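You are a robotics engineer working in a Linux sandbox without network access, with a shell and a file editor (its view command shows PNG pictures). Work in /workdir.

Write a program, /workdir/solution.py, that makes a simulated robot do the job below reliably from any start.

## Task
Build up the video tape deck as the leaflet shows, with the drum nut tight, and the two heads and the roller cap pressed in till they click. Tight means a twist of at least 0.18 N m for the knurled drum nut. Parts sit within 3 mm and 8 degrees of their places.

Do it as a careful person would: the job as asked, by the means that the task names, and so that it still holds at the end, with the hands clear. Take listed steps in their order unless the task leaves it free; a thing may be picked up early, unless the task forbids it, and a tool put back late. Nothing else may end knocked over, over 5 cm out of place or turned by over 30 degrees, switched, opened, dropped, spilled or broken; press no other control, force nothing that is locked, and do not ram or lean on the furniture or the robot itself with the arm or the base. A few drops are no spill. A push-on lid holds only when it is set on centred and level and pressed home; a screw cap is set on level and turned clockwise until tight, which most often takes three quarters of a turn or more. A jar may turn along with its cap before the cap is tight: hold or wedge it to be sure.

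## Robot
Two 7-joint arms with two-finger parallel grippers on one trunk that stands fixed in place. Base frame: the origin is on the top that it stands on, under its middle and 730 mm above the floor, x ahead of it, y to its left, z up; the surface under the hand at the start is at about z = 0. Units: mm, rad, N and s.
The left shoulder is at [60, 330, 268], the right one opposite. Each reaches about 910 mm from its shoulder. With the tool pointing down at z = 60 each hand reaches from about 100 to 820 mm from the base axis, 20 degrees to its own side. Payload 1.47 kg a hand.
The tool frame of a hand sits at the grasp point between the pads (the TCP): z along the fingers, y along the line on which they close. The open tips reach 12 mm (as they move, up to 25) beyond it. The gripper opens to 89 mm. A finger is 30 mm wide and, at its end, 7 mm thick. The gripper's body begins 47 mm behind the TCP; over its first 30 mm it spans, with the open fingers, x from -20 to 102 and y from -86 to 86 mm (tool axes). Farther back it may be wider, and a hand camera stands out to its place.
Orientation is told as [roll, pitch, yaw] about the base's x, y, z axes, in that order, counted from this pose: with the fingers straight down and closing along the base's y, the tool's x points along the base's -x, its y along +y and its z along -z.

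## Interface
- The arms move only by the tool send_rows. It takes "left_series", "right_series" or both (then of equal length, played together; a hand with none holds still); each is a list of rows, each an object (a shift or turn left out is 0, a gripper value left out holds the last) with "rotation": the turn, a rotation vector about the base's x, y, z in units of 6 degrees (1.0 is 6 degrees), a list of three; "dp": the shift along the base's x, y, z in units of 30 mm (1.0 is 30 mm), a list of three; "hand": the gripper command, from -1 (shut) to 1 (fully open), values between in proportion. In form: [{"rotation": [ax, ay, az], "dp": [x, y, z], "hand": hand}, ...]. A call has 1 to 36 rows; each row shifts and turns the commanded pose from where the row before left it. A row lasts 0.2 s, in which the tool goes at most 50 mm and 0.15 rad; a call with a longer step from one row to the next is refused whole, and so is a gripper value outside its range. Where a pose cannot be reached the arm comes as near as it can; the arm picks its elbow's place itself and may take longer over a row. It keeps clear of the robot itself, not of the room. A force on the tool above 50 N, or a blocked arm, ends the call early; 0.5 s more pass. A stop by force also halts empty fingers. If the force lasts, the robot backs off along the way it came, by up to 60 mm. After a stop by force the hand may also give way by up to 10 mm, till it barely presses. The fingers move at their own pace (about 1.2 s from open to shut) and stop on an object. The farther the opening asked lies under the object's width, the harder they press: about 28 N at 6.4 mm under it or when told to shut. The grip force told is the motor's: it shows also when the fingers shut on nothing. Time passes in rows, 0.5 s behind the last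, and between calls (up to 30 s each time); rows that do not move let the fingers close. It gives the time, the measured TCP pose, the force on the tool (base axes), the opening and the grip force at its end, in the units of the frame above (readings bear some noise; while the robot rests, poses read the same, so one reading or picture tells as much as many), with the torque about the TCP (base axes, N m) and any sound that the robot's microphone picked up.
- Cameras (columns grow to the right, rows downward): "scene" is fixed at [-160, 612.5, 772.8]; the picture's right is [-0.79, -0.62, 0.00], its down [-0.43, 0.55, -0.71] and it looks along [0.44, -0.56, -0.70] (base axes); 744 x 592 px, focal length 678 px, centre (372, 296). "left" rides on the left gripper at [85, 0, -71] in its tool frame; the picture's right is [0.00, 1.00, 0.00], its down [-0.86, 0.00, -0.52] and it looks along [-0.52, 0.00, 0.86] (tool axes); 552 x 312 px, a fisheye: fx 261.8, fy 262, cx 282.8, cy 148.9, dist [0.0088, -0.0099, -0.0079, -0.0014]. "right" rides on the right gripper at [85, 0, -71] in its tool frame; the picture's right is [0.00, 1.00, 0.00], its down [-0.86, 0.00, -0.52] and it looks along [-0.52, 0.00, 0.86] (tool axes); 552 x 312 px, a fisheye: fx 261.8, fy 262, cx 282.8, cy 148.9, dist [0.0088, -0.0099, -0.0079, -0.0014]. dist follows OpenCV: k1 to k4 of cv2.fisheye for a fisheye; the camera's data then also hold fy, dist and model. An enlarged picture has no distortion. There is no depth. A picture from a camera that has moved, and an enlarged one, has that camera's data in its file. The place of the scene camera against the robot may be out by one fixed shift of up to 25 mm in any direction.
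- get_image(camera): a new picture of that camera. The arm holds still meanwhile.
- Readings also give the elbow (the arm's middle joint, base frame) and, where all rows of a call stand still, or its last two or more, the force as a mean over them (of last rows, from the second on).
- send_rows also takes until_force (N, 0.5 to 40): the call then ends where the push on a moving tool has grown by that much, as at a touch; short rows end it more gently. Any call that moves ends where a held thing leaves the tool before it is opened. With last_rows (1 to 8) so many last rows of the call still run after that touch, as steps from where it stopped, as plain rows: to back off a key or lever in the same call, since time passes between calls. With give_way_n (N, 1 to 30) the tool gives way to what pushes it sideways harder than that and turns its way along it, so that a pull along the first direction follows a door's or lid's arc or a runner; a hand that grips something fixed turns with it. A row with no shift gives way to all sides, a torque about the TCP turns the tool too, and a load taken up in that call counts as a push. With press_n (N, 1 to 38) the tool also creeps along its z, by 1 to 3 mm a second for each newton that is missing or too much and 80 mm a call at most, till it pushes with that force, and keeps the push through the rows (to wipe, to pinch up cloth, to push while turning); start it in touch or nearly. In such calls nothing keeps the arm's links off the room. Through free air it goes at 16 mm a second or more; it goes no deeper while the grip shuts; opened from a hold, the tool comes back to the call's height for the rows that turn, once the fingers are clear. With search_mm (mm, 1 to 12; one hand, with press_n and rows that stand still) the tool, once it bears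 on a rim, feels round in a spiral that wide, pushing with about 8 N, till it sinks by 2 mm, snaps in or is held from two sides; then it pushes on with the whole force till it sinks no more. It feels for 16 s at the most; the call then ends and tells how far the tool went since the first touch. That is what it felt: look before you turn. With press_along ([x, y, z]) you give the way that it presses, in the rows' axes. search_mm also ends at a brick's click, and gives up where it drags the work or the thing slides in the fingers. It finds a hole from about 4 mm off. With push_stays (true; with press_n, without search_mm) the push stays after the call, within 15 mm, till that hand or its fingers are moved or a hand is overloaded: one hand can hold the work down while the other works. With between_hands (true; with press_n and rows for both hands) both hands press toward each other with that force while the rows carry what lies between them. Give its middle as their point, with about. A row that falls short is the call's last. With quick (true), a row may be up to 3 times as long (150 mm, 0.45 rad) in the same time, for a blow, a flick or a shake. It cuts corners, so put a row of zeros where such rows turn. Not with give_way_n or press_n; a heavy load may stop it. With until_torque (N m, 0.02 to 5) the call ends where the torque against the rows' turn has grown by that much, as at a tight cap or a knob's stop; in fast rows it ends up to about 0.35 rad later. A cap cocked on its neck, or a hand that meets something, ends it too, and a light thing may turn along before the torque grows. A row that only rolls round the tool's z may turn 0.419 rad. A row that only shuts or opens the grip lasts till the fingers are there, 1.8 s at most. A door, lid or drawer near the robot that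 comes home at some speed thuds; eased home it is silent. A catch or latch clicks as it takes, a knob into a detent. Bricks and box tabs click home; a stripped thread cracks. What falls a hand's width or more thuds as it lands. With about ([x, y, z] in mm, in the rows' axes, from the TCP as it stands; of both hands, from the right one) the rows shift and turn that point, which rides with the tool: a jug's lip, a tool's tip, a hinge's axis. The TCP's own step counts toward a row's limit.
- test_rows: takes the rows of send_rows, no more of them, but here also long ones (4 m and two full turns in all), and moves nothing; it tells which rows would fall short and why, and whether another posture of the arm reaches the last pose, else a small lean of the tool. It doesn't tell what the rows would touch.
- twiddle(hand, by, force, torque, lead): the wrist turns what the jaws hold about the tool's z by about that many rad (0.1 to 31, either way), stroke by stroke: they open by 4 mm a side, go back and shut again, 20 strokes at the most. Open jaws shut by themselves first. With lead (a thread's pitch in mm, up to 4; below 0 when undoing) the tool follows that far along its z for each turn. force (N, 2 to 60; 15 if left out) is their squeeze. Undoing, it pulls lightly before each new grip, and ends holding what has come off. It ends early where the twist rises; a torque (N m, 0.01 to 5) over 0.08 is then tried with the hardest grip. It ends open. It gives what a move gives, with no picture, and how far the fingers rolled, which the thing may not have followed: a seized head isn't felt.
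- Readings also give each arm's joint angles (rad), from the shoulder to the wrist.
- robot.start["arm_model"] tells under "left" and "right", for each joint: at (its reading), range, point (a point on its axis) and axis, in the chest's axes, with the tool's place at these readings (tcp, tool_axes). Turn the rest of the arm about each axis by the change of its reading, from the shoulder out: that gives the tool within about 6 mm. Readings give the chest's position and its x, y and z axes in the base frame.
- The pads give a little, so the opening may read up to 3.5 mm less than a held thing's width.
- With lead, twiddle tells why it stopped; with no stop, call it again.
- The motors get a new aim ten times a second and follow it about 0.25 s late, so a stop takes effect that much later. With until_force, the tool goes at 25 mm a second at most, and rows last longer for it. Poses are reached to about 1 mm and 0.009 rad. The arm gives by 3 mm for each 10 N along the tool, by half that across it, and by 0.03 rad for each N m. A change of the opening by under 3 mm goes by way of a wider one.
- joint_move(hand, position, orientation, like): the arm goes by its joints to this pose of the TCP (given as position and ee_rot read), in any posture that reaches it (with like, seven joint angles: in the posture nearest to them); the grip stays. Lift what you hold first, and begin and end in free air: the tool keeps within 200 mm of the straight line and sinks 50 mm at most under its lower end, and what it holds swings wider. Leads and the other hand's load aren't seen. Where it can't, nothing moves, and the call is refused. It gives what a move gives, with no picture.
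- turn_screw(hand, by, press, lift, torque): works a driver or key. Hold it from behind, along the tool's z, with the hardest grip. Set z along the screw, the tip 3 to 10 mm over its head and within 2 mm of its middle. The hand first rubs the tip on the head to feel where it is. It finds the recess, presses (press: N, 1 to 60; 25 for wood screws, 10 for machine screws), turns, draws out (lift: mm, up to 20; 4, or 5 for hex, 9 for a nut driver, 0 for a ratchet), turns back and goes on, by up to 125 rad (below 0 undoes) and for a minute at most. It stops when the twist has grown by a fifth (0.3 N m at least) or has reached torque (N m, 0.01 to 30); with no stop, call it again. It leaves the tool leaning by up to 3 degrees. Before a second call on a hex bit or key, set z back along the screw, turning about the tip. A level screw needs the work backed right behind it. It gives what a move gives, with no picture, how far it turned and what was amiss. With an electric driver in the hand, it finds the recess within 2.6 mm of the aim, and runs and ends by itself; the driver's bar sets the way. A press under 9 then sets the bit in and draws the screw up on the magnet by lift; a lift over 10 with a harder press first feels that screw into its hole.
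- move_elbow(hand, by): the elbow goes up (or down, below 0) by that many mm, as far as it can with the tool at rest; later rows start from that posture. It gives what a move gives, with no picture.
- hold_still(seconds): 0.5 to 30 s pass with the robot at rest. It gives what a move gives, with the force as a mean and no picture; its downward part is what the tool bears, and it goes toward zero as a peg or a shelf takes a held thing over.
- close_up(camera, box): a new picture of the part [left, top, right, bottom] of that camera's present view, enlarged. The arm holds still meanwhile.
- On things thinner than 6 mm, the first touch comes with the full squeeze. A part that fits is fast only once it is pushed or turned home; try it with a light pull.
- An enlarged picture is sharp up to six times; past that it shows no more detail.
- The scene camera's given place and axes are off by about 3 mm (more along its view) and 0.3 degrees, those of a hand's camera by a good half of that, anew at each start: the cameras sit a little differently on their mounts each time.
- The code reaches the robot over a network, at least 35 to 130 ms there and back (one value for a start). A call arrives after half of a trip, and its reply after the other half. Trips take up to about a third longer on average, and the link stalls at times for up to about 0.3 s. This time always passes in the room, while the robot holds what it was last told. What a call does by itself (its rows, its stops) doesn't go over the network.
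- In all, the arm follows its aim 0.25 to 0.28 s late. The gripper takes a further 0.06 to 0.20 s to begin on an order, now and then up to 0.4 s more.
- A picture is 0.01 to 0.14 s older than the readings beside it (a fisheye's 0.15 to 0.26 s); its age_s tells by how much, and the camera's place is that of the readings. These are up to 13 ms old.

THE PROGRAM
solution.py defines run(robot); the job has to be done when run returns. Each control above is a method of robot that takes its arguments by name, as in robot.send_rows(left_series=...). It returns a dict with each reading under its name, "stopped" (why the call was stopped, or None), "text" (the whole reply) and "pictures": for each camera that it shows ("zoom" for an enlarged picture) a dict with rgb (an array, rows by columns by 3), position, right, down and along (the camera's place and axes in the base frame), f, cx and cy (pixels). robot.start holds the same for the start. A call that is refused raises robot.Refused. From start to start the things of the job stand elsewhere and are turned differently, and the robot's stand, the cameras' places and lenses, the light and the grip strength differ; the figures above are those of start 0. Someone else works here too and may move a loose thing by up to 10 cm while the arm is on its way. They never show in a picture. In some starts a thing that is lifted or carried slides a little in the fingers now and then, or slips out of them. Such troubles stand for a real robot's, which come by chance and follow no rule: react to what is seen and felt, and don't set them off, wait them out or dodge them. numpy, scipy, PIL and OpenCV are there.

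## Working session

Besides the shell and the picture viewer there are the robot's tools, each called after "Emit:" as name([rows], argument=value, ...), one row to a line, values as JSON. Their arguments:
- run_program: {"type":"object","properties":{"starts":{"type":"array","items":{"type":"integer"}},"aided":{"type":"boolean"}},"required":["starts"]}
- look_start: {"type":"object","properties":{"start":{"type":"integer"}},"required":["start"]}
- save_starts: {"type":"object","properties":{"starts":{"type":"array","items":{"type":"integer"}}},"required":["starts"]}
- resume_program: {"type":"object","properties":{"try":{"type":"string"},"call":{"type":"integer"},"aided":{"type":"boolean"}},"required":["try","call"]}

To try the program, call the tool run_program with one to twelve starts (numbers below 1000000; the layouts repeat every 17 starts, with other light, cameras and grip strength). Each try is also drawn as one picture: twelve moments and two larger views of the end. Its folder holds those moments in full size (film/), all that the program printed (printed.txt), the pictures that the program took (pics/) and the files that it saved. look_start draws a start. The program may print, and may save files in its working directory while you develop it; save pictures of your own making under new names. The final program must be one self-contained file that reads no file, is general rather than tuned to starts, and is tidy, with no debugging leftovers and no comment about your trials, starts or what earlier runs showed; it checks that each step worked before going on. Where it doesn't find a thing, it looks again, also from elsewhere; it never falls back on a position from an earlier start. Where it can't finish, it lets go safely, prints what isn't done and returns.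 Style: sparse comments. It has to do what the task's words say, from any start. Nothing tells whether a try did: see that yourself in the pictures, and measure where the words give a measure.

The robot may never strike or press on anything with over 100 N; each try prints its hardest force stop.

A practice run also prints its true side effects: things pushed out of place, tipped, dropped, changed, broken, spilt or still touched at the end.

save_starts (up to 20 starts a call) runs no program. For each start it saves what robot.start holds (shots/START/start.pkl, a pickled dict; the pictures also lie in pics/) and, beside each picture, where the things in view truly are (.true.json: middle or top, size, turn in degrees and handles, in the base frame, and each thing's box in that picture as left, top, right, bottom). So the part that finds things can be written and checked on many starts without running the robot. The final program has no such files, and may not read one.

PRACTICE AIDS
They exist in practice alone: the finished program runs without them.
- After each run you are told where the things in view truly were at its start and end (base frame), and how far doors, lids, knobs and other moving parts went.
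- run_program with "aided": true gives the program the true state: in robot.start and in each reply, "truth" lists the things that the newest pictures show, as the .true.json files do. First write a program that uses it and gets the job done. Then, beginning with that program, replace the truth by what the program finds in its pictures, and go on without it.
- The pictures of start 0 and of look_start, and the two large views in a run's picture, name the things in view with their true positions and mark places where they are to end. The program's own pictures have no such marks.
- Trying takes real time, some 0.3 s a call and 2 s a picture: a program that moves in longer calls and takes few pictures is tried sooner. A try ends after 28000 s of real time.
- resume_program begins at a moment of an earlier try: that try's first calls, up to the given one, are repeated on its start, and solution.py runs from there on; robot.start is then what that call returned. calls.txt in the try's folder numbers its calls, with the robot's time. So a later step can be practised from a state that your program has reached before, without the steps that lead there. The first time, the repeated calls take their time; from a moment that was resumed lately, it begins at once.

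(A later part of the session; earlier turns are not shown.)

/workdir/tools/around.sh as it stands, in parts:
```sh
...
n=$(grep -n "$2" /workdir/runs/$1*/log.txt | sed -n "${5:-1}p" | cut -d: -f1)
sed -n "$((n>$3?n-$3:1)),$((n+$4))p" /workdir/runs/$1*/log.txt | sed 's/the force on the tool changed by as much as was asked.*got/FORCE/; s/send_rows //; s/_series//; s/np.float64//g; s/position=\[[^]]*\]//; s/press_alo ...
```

```bash
cd /workdir && grep -B14 -A5 "held \[0.0, 0.7, -0.0\] \[\[-0.3, 1.8, -15\|held \[-0.0, -2.7\|held \[-0.0, 2.4" runs/01[35]_*/log.txt | grep -v "  #[0-9]* [0-9]*s\|^--" | sed 's/np.float64//g; s/\([0-9]\.[0-9][0-9]\)[0-9]\{4,\}/\1/g; s/  */ /g; s/, / /g; s/runs.01._start//; s/.log.txt//' | cut -c1-120
```

```text
35- #81 p018 left
35->> place sound head
35- #90 p019 left
35: held [0.0 0.7 -0.0] [[-0.3 1.8 -15.9]] [0.22 0.45 0.56 0.54]
35- deck [0.3 -0.13 0.0 0.0 0.0 -0.05] ((0.50) 538)
35- #93 p020 left
35- held [0.0 0.4 0.4] [[-0.4 1.0 0.7]] [0.7 0.57 0.58 0.56]
35- deck [-0.03 0.28 0.0 0.0 0.0 0.02] ((0.49) 211)
37- #856 p153 left
37->> place small gear
37- #863 p154 left
37: held [-0.0 -2.7 0.5] [[-5.3 1.5 -1.5]] [0.46 0.43 0.42 0.4 ]
37- deck [0.67 -0.05 0.0 0.0 0.0 -0.11] ((0.60) 427)
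37- #866 p155 left
37- held [-0.0 -0.0 0.5] [[2.2 -1.4 3.3]] [0.46 0.38 0.35 0.26]
43- REFUSED joint_move {'hand': 'left' 'position': [560.23 7.1 271.18]} it found no way there; nothing moved
43-PRINT erase head: the left arm finds no free way
43->> back_off
43->> place erase head
43- REFUSED joint_move {'hand': 'left' 'position': [242.85 76.02 146.73]} it found no way there; nothing moved
43- #146 p026 left
43- held [-0.0 -0.4 -0.2] [[3.4 -6.8 -10.0]] [0.69 0.53 0.48 0.55]
43- deck [-0.17 0.35 0.0 0.0 0.0 0.08] ((0.60) 327)
43- #149 p027 left
43: held [-0.0 2.4 -0.2] [[-0.4 3.7 2.8]] [0.64 0.56 0.53 0.54]
43- deck [-0.57 -0.76 0.0 0.0 0.0 -0.79] ((0.58) 134)
43- in (0 0) height 7.5 of 9.5 [-0.06 -0.61]
```

```bash
cd /workdir && ls . src dev tools runs && wc -l src/*.py && cat src/a_head.py src/b_shape.py src/c_model.py
```

```text
.:
__pycache__
dev
out
pics
runs
shots
solution.py
src
start0
tools

dev:
base0.py
dev_explore.py
kin0.py
x_cell0.py
y_body.py
y_data.py
y_exp1.py
y_exp2.py
y_exp3.py
z_log.py

runs:
002_start11
003_start11
004_start11
005_start4
006_start12
007_start9
008_start9
009_start9
010_start9
011_start17
011_start18
011_start22
011_start23
012_start19
012_start20
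012_start21
012_start24
012_start25
012_start27
012_start28
012_start29
012_start30
012_start31
012_start32
012_start33
013_start0
013_start2
014_start0
015_start34
015_start35
015_start37
015_start38
015_start39
015_start40
015_start41
015_start43

src:
a_head.py
b_shape.py
c_model.py
d_arm.py
e_hand.py
f_room.py
g_find.py
h_cell.py
i_grasp.py
j_job.py

tools:
armov.py
around.sh
build.sh
caps.py
col.py
crops.py
data.py
deck0.py
deck1.py
deck2.py
fake.py
geo.py
gt.py
heads1.py
lg.sh
lib.py
mont.py
mos.py
par.sh
parts1.py
surveys.py
t_close.py
t_plan.py
t_room.py
t_surv.py
tab.py
   77 src/a_head.py
  263 src/b_shape.py
  110 src/c_model.py
  245 src/d_arm.py
  206 src/e_hand.py
  111 src/f_room.py
  140 src/g_find.py
  189 src/h_cell.py
  160 src/i_grasp.py
  302 src/j_job.py
 1803 total
"""Builds up the video tape deck as its leaflet shows. Lengths in mm, angles in rad."""
import cv2
import numpy as np
from scipy import ndimage
from scipy.optimize import linear_sum_assignment
from scipy.spatial.transform import Rotation

UP = np.array([0., 0., 1.])
DOWN = np.diag([-1., 1., -1.])
DEG = np.pi / 180


class Trouble(Exception):
    """A step did not work out."""


def unit(v):
    v = np.asarray(v, float)
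    return v / (np.linalg.norm(v, axis=-1, keepdims=True) + 1e-12)


def wrap(a):
    return (a + np.pi) % (2 * np.pi) - np.pi


def rot_y(a):
    c, s, o = np.cos(a), np.sin(a), np.zeros_like(a, float)
    return np.stack([c, o, s, o, o + 1, o, -s, o, c], -1).reshape(np.shape(a) + (3, 3))


def rot_z(a):
    c, s, o = np.cos(a), np.sin(a), np.zeros_like(a, float)
    return np.stack([c, -s, o, s, c, o, o, o, o + 1], -1).reshape(np.shape(a) + (3, 3))


def turn(vector):
    return Rotation.from_rotvec(vector).as_matrix()


def turn_vector(R):
    return Rotation.from_matrix(R).as_rotvec()


def align(a, b):
    """The least turn that takes direction a to direction b."""
    axis = np.cross(a, b)
    if np.linalg.norm(axis) < 1e-6:
        axis = np.cross(a, [.6, .8, .01]) * 1e-9
    return turn(axis / np.linalg.norm(axis) * np.arctan2(np.linalg.norm(axis), np.dot(a, b)))


def pose(p=(0, 0, 0), R=np.eye(3)):
    T = np.eye(4)
    T[:3, :3], T[:3, 3] = R, p
    return T


def inverse(T):
    return pose(-T[:3, :3].T @ T[:3, 3], T[:3, :3].T)


def apply(T, points):
    return np.asarray(points, float) @ T[:3, :3].T + T[:3, 3]


def shifted(T, by):
    return pose(T[:3, 3] + by, T[:3, :3])


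def heading(T):
    return np.arctan2(T[1, 0], T[0, 0])


def lean(T):
    return np.arccos(np.clip(T[2, 2], -1, 1))


# ---------------------------------------------------------------- shapes and pictures

CAMERA_ON_TOOL = pose([85, 0, -71], np.array([[0, -.856, -.517], [1, 0, 0], [0, -.517, .856]]))
COLOURS = {  # log ratios to the mat: warmth, spread; greenness, its rise with warmth, spread; brightness, spread
    'mat': (0, .05, 0, .04, .02, -.15, .45), 'wood': (.76, .055, .06, .14, .02, 0, .45),
    'plate': (.57, .06, .1, .41, .014, .3, .35), 'brass': (1.2, .2, .26, .28, .028, 0, .6),
    'yellow': (1.62, .2, .5, .45, .022, 0, .35), 'amber': (1.65, .25, .07, .05, .035, -.1, .45),
    'orange': (1.48, .28, -.17, .08, .03, -.25, .45), 'red': (1.05, .24, -.32, -.23, .06, -.2, .6),
    'green': (.18, .1, .46, -1.5, .13, -.2, .5), 'blue': (-.52, .17, -.05, -.11, .03, -.35, .4),
    'black': (.38, .08, .01, .04, .03, -.95, .28), 'grey': (.31, .045, .02, .17, .018, .05, .32),
    'ivory': (.45, .08, .05, .14, .018, .3, .36), 'steel': (.36, .05, .02, .18, .02, .35, .35),
    'mirror': (.38, .07, .02, .1, .02, .25, .5)}
SHINY = 'plate', 'brass', 'amber', 'steel', 'mirror'


def tip_reach(width):
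    """How far the fingertips reach beyond the TCP at this opening."""
    return np.interp(width, [0, 20, 40, 60, 75, 89], [25, 25, 23.5, 20.5, 17, 12])


def circle(radius, count):
    a = (np.arange(count) + .5) * 2 * np.pi / count
    return radius * np.stack([np.cos(a), np.sin(a), 0 * a], 1)


class Shape:
    """A thing made of upright cylinders (x, y, r, z0, z1, colour), blocks (low, high, colour) and drawn lines."""

    def __init__(self, rounds=(), blocks=(), gap=1.5, bevel=0.):
        self.rounds = np.array([r[:5] for r in rounds], float).reshape(-1, 5)
        self.blocks = np.array([b[:2] for b in blocks], float).reshape(-1, 2, 3)
        self.colours = np.array([r[5] for r in rounds] + [b[2] for b in blocks])
        self.gap, self.bevel = gap, bevel
        edges = []
        for x, y, r, z0, z1 in self.rounds:
            ring = circle(1, max(12, int(2 * np.pi * r / gap)))
            for z in (z0, z1) if z1 - z0 > .9 else (z1 if z1 > 0 else z0,):
                edges.append((ring * r + [x, y, z], np.cross(UP, ring), 0 * ring))
        for low, high in self.blocks:
            solid = (high - low).min() > .9
            for k in np.flatnonzero(high - low > .9):
                along, count = np.eye(3)[k], int((high - low)[k] / gap) + 1
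                for corner in np.array([c for c in np.ndindex(2, 2, 2) if not c[k] and not (c * (high - low < .9)).any()]):
                    steps = np.linspace(.5 + solid * bevel, (high - low)[k] - .5 - solid * bevel, count)[:, None]
                    outward = solid * (2 * corner - 1) * (1 - along)
                    edges.append((np.where(corner, high, low) + steps * along, along + 0 * steps, outward + 0 * steps))
        self.points, self.tangents, self.outward = (np.vstack(e) for e in zip(*edges))

    def cast(self, eye, rays):
        """For each ray from eye: the multiple of it at which it meets the shape, and which piece it meets."""
        rays = np.where(abs(rays) < 1e-9, 1e-9, rays)[:, None]
        x, y, r, z0, z1 = self.rounds.T
        a = rays[..., 0] ** 2 + rays[..., 1] ** 2
        b = (rays[..., 0] * (x - eye[0]) + rays[..., 1] * (y - eye[1])) / a
        square = b * b - ((x - eye[0]) ** 2 + (y - eye[1]) ** 2 - r * r) / a
        root = np.where(square > 0, np.sqrt(abs(square)), -1)
        t0, t1 = (z0 - eye[2]) / rays[..., 2], (z1 - eye[2]) / rays[..., 2]
        s0, s1 = (self.blocks[:, 0] - eye) / rays, (self.blocks[:, 1] - eye) / rays
        enter = np.c_[np.maximum(b - root, np.minimum(t0, t1)), np.minimum(s0, s1).max(-1)]
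        leave = np.c_[np.minimum(b + root, np.maximum(t0, t1)), np.maximum(s0, s1).min(-1)]
        enter[(leave < enter) | (enter < 0)] = np.inf
        return enter.min(1), enter.argmin(1)

    def hides(self, eye, points):
        rays = points - eye
        return self.cast(eye, rays)[0] < 1 - .35 / np.linalg.norm(rays, axis=1)

    def edges(self, eye):
        """Points and directions of the edges and outlines that show from eye."""
        points, tangents = [self.points], [self.tangents]
        for x, y, r, z0, z1 in self.rounds:
            away = np.hypot(eye[0] - x, eye[1] - y)
            count = int((z1 - z0) * away / np.hypot(away, eye[2] - z0) / self.gap + .3)
            if away > r and count:
                for a in np.arctan2(eye[1] - y, eye[0] - x) + np.array([-1, 1]) * np.arccos(r / away):
                    z = z0 + (z1 - z0) * (np.arange(count) + .5) / count
                    points.append(np.c_[0 * z + x + (r + .01) * np.cos(a), 0 * z + y + (r + .01) * np.sin(a), z])
                    tangents.append(np.tile(UP, (count, 1)))
        points, tangents = np.vstack(points), np.vstack(tangents)
        aside = np.cross(tangents, unit(points - eye))
        shown = ~self.hides(eye, points) & (np.linalg.norm(aside, axis=1) > .3)
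        if self.bevel:
            facing = (unit(aside) * self.outward).sum(1, keepdims=True)
            crest = np.where(abs(facing) > 1, unit(aside) * np.sign(facing), unit(self.outward))
            points = points + self.bevel * (crest - self.outward)
        return points[shown], tangents[shown]


def finger_shape(width):
    tip, half = tip_reach(width), width / 2
    blocks = []
    for s in (-1, 1):
        for inner, outer, wide, z0, z1 in ((-.5, 9, 16.5, tip - 12, tip + 1.5), (-.5, 16, 17, tip - 62, tip - 8)):
            y0, y1 = sorted((s * (half + inner), s * (half + outer)))
            blocks.append(((-wide, y0, z0), (wide, y1, z1), 'black'))
    return Shape(blocks=blocks + [((-24, -half - 45, -110), (24, half + 45, tip - 50), 'black')], gap=1e3)


def behind_balls(eye, points, centres, radii):
    rays, centres = points - eye, centres - eye
    length = np.linalg.norm(rays, axis=1, keepdims=True)
    along = np.clip(rays @ centres.T / length, 0, length)
    return ((centres ** 2).sum(1) - 2 * along * (rays @ centres.T / length) + along ** 2 < radii ** 2).any(1)


class View:
    """An enlarged picture of a hand's camera."""

    def __init__(self, picture, tool, width, mount, arms, mat):
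        self.rgb = np.asarray(picture['rgb'])
        self.f, self.centre = picture['f'], np.array([picture['cx'], picture['cy']]) - .5
        self.tool, self.T = tool, tool @ CAMERA_ON_TOOL @ mount
        self.covers, self.arms = [(finger_shape(width), tool)], arms
        self.tone = cv2.GaussianBlur(np.log(self.rgb.astype(np.float32) + 25), (0, 0), .9)
        self.mat, self.maps = mat, {}

    @property
    def eye(self):
        return self.T[:3, 3]

    def project(self, points):
        v = (points - self.eye) @ self.T[:3, :3]
        return self.centre + self.f * v[..., :2] / np.maximum(v[..., 2:], 1e-3)

    def rays(self, pixels):
        v = (pixels - self.centre) / self.f
        return np.concatenate([v, np.ones_like(v[..., :1])], -1) @ self.T[:3, :3].T

    def on_level(self, pixels, z):
        rays = self.rays(np.asarray(pixels, float))
        return self.eye + rays * (z - self.eye[2]) / np.minimum(rays[..., 2:], -1e-3)

    def pixel_size(self, point):
        return max((point - self.eye) @ self.T[:3, 2], 1) / self.f

    def shows(self, points, border=3):
        pixels = self.project(points)
        shown = ((pixels > border) & (pixels < np.array(self.rgb.shape[1::-1]) - 1 - border)).all(-1)
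        shown[shown] = ~behind_balls(self.eye, points[shown], *self.arms)
        for shape, T in self.covers:
            back = inverse(T)
            shown[shown] = ~shape.hides(apply(back, self.eye), apply(back, points[shown]))
        return shown

    def clear(self):
        """1 where the table shows, 0 behind the robot and at the picture's border."""
        if 'clear' not in self.maps:
            high, wide = self.rgb.shape[:2]
            shown = self.shows(self.on_level(np.dstack(np.mgrid[1.5:high:4, 1.5:wide:4][::-1]), 10))
            self.maps['clear'] = cv2.resize(shown.astype(np.float32), (wide, high))
        return self.maps['clear']

    def likeness(self, colour):
        """How well each pixel answers to a named colour, from 0 to 1."""
        if colour not in self.maps:
            smooth = cv2.GaussianBlur(self.rgb.astype(np.float32), (0, 0), .8)
            r, g, b = cv2.split(np.log((smooth + 8) / np.float32(self.mat + 8)))
            warm, warm_by, green, rise, green_by, bright, bright_by = COLOURS[colour]
            away = (((r - b - warm) / warm_by) ** 2 + ((g - (r + b) / 2 - green - rise * (r - b - warm)) / green_by) ** 2
                    + (((r + g + b) / 3 - bright) / bright_by) ** 2)
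            glare = np.clip((smooth[..., 0] - 215) / 40, 0, .8) * (colour in SHINY)
            self.maps[colour] = np.maximum(1 / (1 + (away / 8) ** 3), glare)
        return self.maps[colour]

    def ground(self):
        return np.maximum(self.likeness('mat'), self.likeness('wood'))

    def odds(self, colour):
        """From -1 to 1: how much each pixel speaks for a thing of this colour rather than the ground."""
        if ('odds', colour) not in self.maps:
            odds = (1.3 * self.likeness(colour) - .3) * (1 - self.ground()) - self.ground()
            self.maps['odds', colour] = np.maximum(odds, -.1 if colour in ('steel', 'mirror') else -1) * self.clear()
        return self.maps['odds', colour]

    def grain(self):
        """Strength and doubled angle of the edges at a scale of about a millimetre."""
        if 'grain' not in self.maps:
            scale = max(.6 / self.pixel_size(self.on_level(np.array(self.rgb.shape[1::-1]) / 2, 0)), .7)
            smooth = cv2.GaussianBlur(self.tone, (0, 0), scale) * scale
            x, y = np.gradient(smooth, axis=(1, 0))
            weight = self.clear() / ((x * x + y * y).sum(2) + .004)
            self.maps['grain'] = np.dstack([(x * x - y * y).sum(2) * weight, 2 * (x * y).sum(2) * weight])
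        return self.maps['grain']

    def edges(self, shape, T):
        """The shape's edge points and their directions, in its own axes, that this picture shows."""
        points, tangents = shape.edges(apply(inverse(T), self.eye))
        shown = self.shows(apply(T, points))
        return points[shown], tangents[shown]

    def profiles(self, points, tangents, steps):
        """Each edge's normal in the picture, and the contrast found at these steps (pixels) along it."""
        pixels = self.project(points)
        along = unit(self.project(points + .1 * tangents) - pixels)
        normals = along[:, ::-1] * [1, -1]
        at = pixels[:, None] + steps[:, None] * normals[:, None]
        across = sample(self.tone, at + normals[:, None]) - sample(self.tone, at - normals[:, None])
        beside = sample(self.tone, at + along[:, None]) - sample(self.tone, at - along[:, None])
        return normals, np.maximum(np.sqrt((across ** 2).mean(-1)) - 1.2 * np.sqrt((beside ** 2).mean(-1)), 0)

    def nearest_edges(self, points, tangents, reach):
        """Normals, offsets (pixels) and weights of the picture's edges that best answer to these."""
        step = max(.5, reach / 10)
        steps = np.arange(-int(2 * reach / step) - 2, int(2 * reach / step) + 3) * step
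        normals, contrast = self.profiles(points, tangents, steps)
        before, here, after = contrast[:, :-2], contrast[:, 1:-1], contrast[:, 2:]
        offsets = steps[1:-1] + step * .5 * (after - before) / np.maximum(2 * here - before - after, 1e-6)
        worth = (here >= before) & (here > after)
        worth = worth * here ** 2 / (here ** 2 + .07 ** 2) * np.exp(-.5 * np.minimum((offsets / reach) ** 2, 50))
        best = np.arange(len(points)), worth.argmax(1)
        return normals, np.where(worth[best] > 0, offsets[best], 0), worth[best]

    def pull(self, points, normals):
        """How each point's offset along its normal changes as the point shifts."""
        v = (points - self.eye) @ self.T[:3, :3]
        return np.c_[normals, -(normals * v[:, :2]).sum(1) / v[:, 2]] * (self.f / v[:, 2:]) @ self.T[:3, :3].T


def sample(image, pixels):
    grid = np.ascontiguousarray(pixels, np.float32)
    return cv2.remap(image, grid, None, cv2.INTER_LINEAR, borderMode=cv2.BORDER_REPLICATE)


def nudge(T, step):
    return pose(T[:3, 3] + step[:3], turn(step[3:6]) @ T[:3, :3])


def edge_equations(shape, T, view, edges, reach):
    """Weighted rows that tie a small motion of the shape to the edges in the picture."""
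    points, tangents = apply(T, edges[0]), edges[1] @ T[:3, :3].T
    size = view.pixel_size(T[:3, 3])
    normals, offsets, worth = view.nearest_edges(points, tangents, max(reach / size, 1.))
    pull = view.pull(points, normals)
    weights = np.sqrt(worth) * size / np.hypot(.6 * reach + .3, 2 * size)
    return np.c_[pull, np.cross(points - T[:3, 3], pull)] * weights[:, None], offsets * weights, points


def fit(shape, T, views, slack, reaches=(2.5, 2, 1.5, 1.1, .8, .6, .45, .3, .3), axes=np.eye(3)):
    """The pose near T at which the shape's edges lie on those in the views; slack holds it to T along axes."""
    start, both = T, np.kron(np.eye(2), axes.T) / np.array(slack, float)[:, None]
    for count, reach in enumerate(reaches):
        if count % 3 == 0:
            edges = [view.edges(shape, T) for view in views]
        rows, sides = [both], [both @ np.r_[start[:3, 3] - T[:3, 3], turn_vector(start[:3, :3] @ T[:3, :3].T)]]
        for view, shown in zip(views, edges):
            if len(shown[0]):
                a, b, _ = edge_equations(shape, T, view, shown, reach)
                rows.append(a)
                sides.append(b)
        a = np.vstack(rows)
        T = nudge(T, np.linalg.solve(a.T @ a, a.T @ np.concatenate(sides)))
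    return T


def edge_support(shape, T, view):
    """The share of the shape's edges that the picture bears out, and how many it could show."""
    points, tangents = view.edges(shape, T)
    if len(points) < 8:
        return 0., len(points)
    reach = max(.4 / view.pixel_size(T[:3, 3]), 1.)
    return view.nearest_edges(apply(T, points), tangents @ T[:3, :3].T, reach)[2].mean(), len(points)


# ---------------------------------------------------------------- the deck and its parts

PLATE = 34.
POSTS = {  # x, y, radius and top of the collar, radius and top of the post
    'drum': (-22, 48, 24, 40, 4, 83), 'left guide': (-74, 22, 7, 39, 2, 60), 'right guide': (30, 14, 7, 39, 2, 60),
    'pinch': (104, 68, 8, 39, 3, 70), 'capstan': (88.4, 62, 5, 38, 1.75, 66), 'large gear': (92, 2, 6, 37, 3, 56),
    'small gear': (92, -44, 6, 37, 3, 56), 'grey reel': (-72, -58, 6, 37, 2.5, 58), 'clutch wheel': (-27, -58, 6, 37, 3, 54),
    'black reel': (18, -58, 6, 37, 2.5, 58)}
SOCKETS = {'erase': (-108.3, 62, 7.2, 9.2), 'sound': (50, 74, 13.2, 9.2)}
SOCKET_TOP = 43.5


def deck_shape(with_plate):
    rounds = [(x, y, r, PLATE, top, 'brass') for x, y, r, top, _, _ in POSTS.values()]
    rounds += [(x, y, r, foot, top - 1.5, 'steel') for x, y, _, foot, r, top in POSTS.values()]
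    blocks = [((-126.2, -30.3, PLATE + .3), (-103.9, 14, PLATE + 1.1), 'green')]
    blocks += [((-130.7, -95.7, PLATE - .8), (130.7, 95.7, PLATE), 'plate')] * with_plate
    for x, y, a, b in SOCKETS.values():
        for s in (-1, 1):
            x0, x1 = sorted((x + s * a, x + s * (a + 2.5)))
            y0, y1 = sorted((y + s * b, y + s * (b + 2.5)))
            blocks += [((x0, y - b - 2.5, PLATE), (x1, y + b + 2.5, SOCKET_TOP), 'black'),
                       ((x - a - 2.5, y0, PLATE), (x + a + 2.5, y1, SOCKET_TOP), 'black')]
    return Shape(rounds, blocks, gap=3)


def turned(body, tops=(), ends=()):
    """A round part: stacked (radius, z0, z1, colour), rings (radius, z, colour) on top faces and on both ends."""
    height = max(b[2] for b in body)
    rings = list(tops) + [(r, z, colour) for r, colour in ends for z in (0, height)]
    painted = [(r, z, z + .01 * (k + 1), colour) if z else (r, -.01 * (k + 1), 0, colour)
               for k, (r, z, colour) in enumerate(rings)]
    return Shape([(0, 0, *b) for b in list(body) + painted], gap=.9 + body[0][0] / 25)


def head(half, colour, bevel, face, marks):
    """A block with the same marks (half width, z0, z1) on both faces across the axis face."""
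    blocks = [((-half[0], -half[1], 0), (*half, 30), colour)]
    for wide, z0, z1 in marks:
        for side in (-1, 1):
            low, high = np.array([-wide, -wide, z0]), np.array([wide, wide, z1])
            low[face], high[face] = side * half[face] + np.array([-.02, .02])
            blocks.append((low, high, 'mark'))
    return Shape(blocks=blocks, gap=1.3, bevel=bevel)


class Part:
    """A part: its shape, where it is gripped (half widths, heights), and its seat and entry height on the deck."""

    def __init__(self, name, shape, half, zone, seat, entry, clicks=False, two_ended=False, screws=False):
        self.name, self.shape, self.half, self.zone = name, shape, np.ones(2) * half, zone
        self.seat, self.entry = pose(seat), entry - seat[2]
        self.clicks, self.two_ended, self.screws = clicks, two_ended, screws
        self.round = len(shape.rounds) > 0
        self.height = shape.points[:, 2].max()
        self.radius = np.hypot(*shape.points[:, :2].T).max()
        self.bulk = np.hypot(self.radius, self.height / 2)
        self.flip = pose((0, 0, self.height), rot_y(np.pi))
        self.spins = np.array([pose(R=rot_z(a * DEG)) for a in range(0, 360, 15 if self.round else 180)])
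        self.T, self.fitted, self.handled, self.not_at = None, False, False, []

    def middle(self, T=None):
        return apply(self.T if T is None else T, [0, 0, self.height / 2])

    def resting(self, point, R):
        """The pose, turned by R, with the middle over point and the lowest edge at its height."""
        return pose([*(point - R[:, 2] * self.height / 2)[:2], point[2] - (self.shape.points @ R[2]).min()], R)


def parts_in_order():
    """The parts in the order of the leaflet's steps."""
    def on(post, above=0):
        x, y, _, collar, _, top = POSTS[post]
        return (x, y, collar + above), top

    def into(socket):
        return (*SOCKETS[socket][:2], PLATE), SOCKET_TOP

    def wheel(name, disc, hub, rings, hole):
        shape = turned([(disc[0], 0, *disc[1:]), (hub[0], disc[1], *hub[1:])], [(r, disc[1], c) for r, c in rings], [(hole, 'hole')])
        return Part(name, shape, hub[0], (11, hub[1]), *on(name))

    sound = head((13, 9), 'mirror', 1.8, 1, [(2., 13.2, 15.6), (2., 25.2, 27.6)])
    erase = head((7, 9), 'red', 1.3, 0, [(3., 13, 27.4)])
    lower = turned([(28.9, 0, 18, 'steel')], [(20, 18, 'amber'), (8.9, 18, 'steel')], [(4.4, 'hole')])
    upper = turned([(28.9, 0, 16, 'mirror')], [(24, 16, 'green'), (11, 16, 'mirror')], [(4.5, 'hole')])
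    nut = turned([(7.5, 0, 4, 'brass'), (13.2, 4, 14, 'brass')], [], [(4.5, 'hole')])
    pinch = turned([(10.8, 0, 22, 'black')], [], [(5.4, 'brass'), (3.5, 'hole')])
    cap = turned([(8, 0, 10.6, 'yellow'), (6.7, 10.6, 12, 'yellow')])
    guide = turned([(7.4, 0, 2.3, 'brass'), (6.5, 2.3, 22.7, 'ivory'), (7.4, 22.7, 25, 'brass')], [], [(3.3, 'hole')])
    return [
        Part('sound head', sound, (13, 9), (14, 30), *into('sound'), clicks=True),
        Part('erase head', erase, (7, 9), (14, 30), *into('erase'), clicks=True),
        Part('lower drum', lower, 29, (4, 18), *on('drum')),
        Part('head drum', upper, 29, (4, 16), *on('drum', 18)),
        Part('drum nut', nut, 13, (4, 14), *on('drum', 34), screws=True),
        Part('pinch roller', pinch, 11, (6, 22), *on('pinch'), two_ended=True),
        Part('roller cap', cap, 8, (3, 11), *on('pinch', 22), clicks=True),
        Part('guide roller', guide, 7.5, (8, 25), *on('left guide'), two_ended=True),
        Part('guide roller', guide, 7.5, (8, 25), *on('right guide'), two_ended=True),
        wheel('small gear', (16.7, 8, 'blue'), (7.9, 20, 'blue'), [(11, 'blue')], 3.3),
        wheel('large gear', (27.5, 8, 'ivory'), (7.9, 20, 'ivory'), [(22.2, 'ivory')], 3.3),
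        wheel('clutch wheel', (19.3, 8.8, 'black'), (7.7, 20, 'orange'), [(15, 'orange')], 3.3),
        wheel('black reel', (24.9, 8.3, 'black'), (8.3, 26, 'black'), [(19.9, 'steel'), (14, 'black')], 2.8),
        wheel('grey reel', (24.9, 8.3, 'grey'), (8.3, 26, 'grey'), [(19.9, 'steel'), (14, 'grey')], 2.8)]


DECK, FITTINGS = deck_shape(True), deck_shape(False)
```

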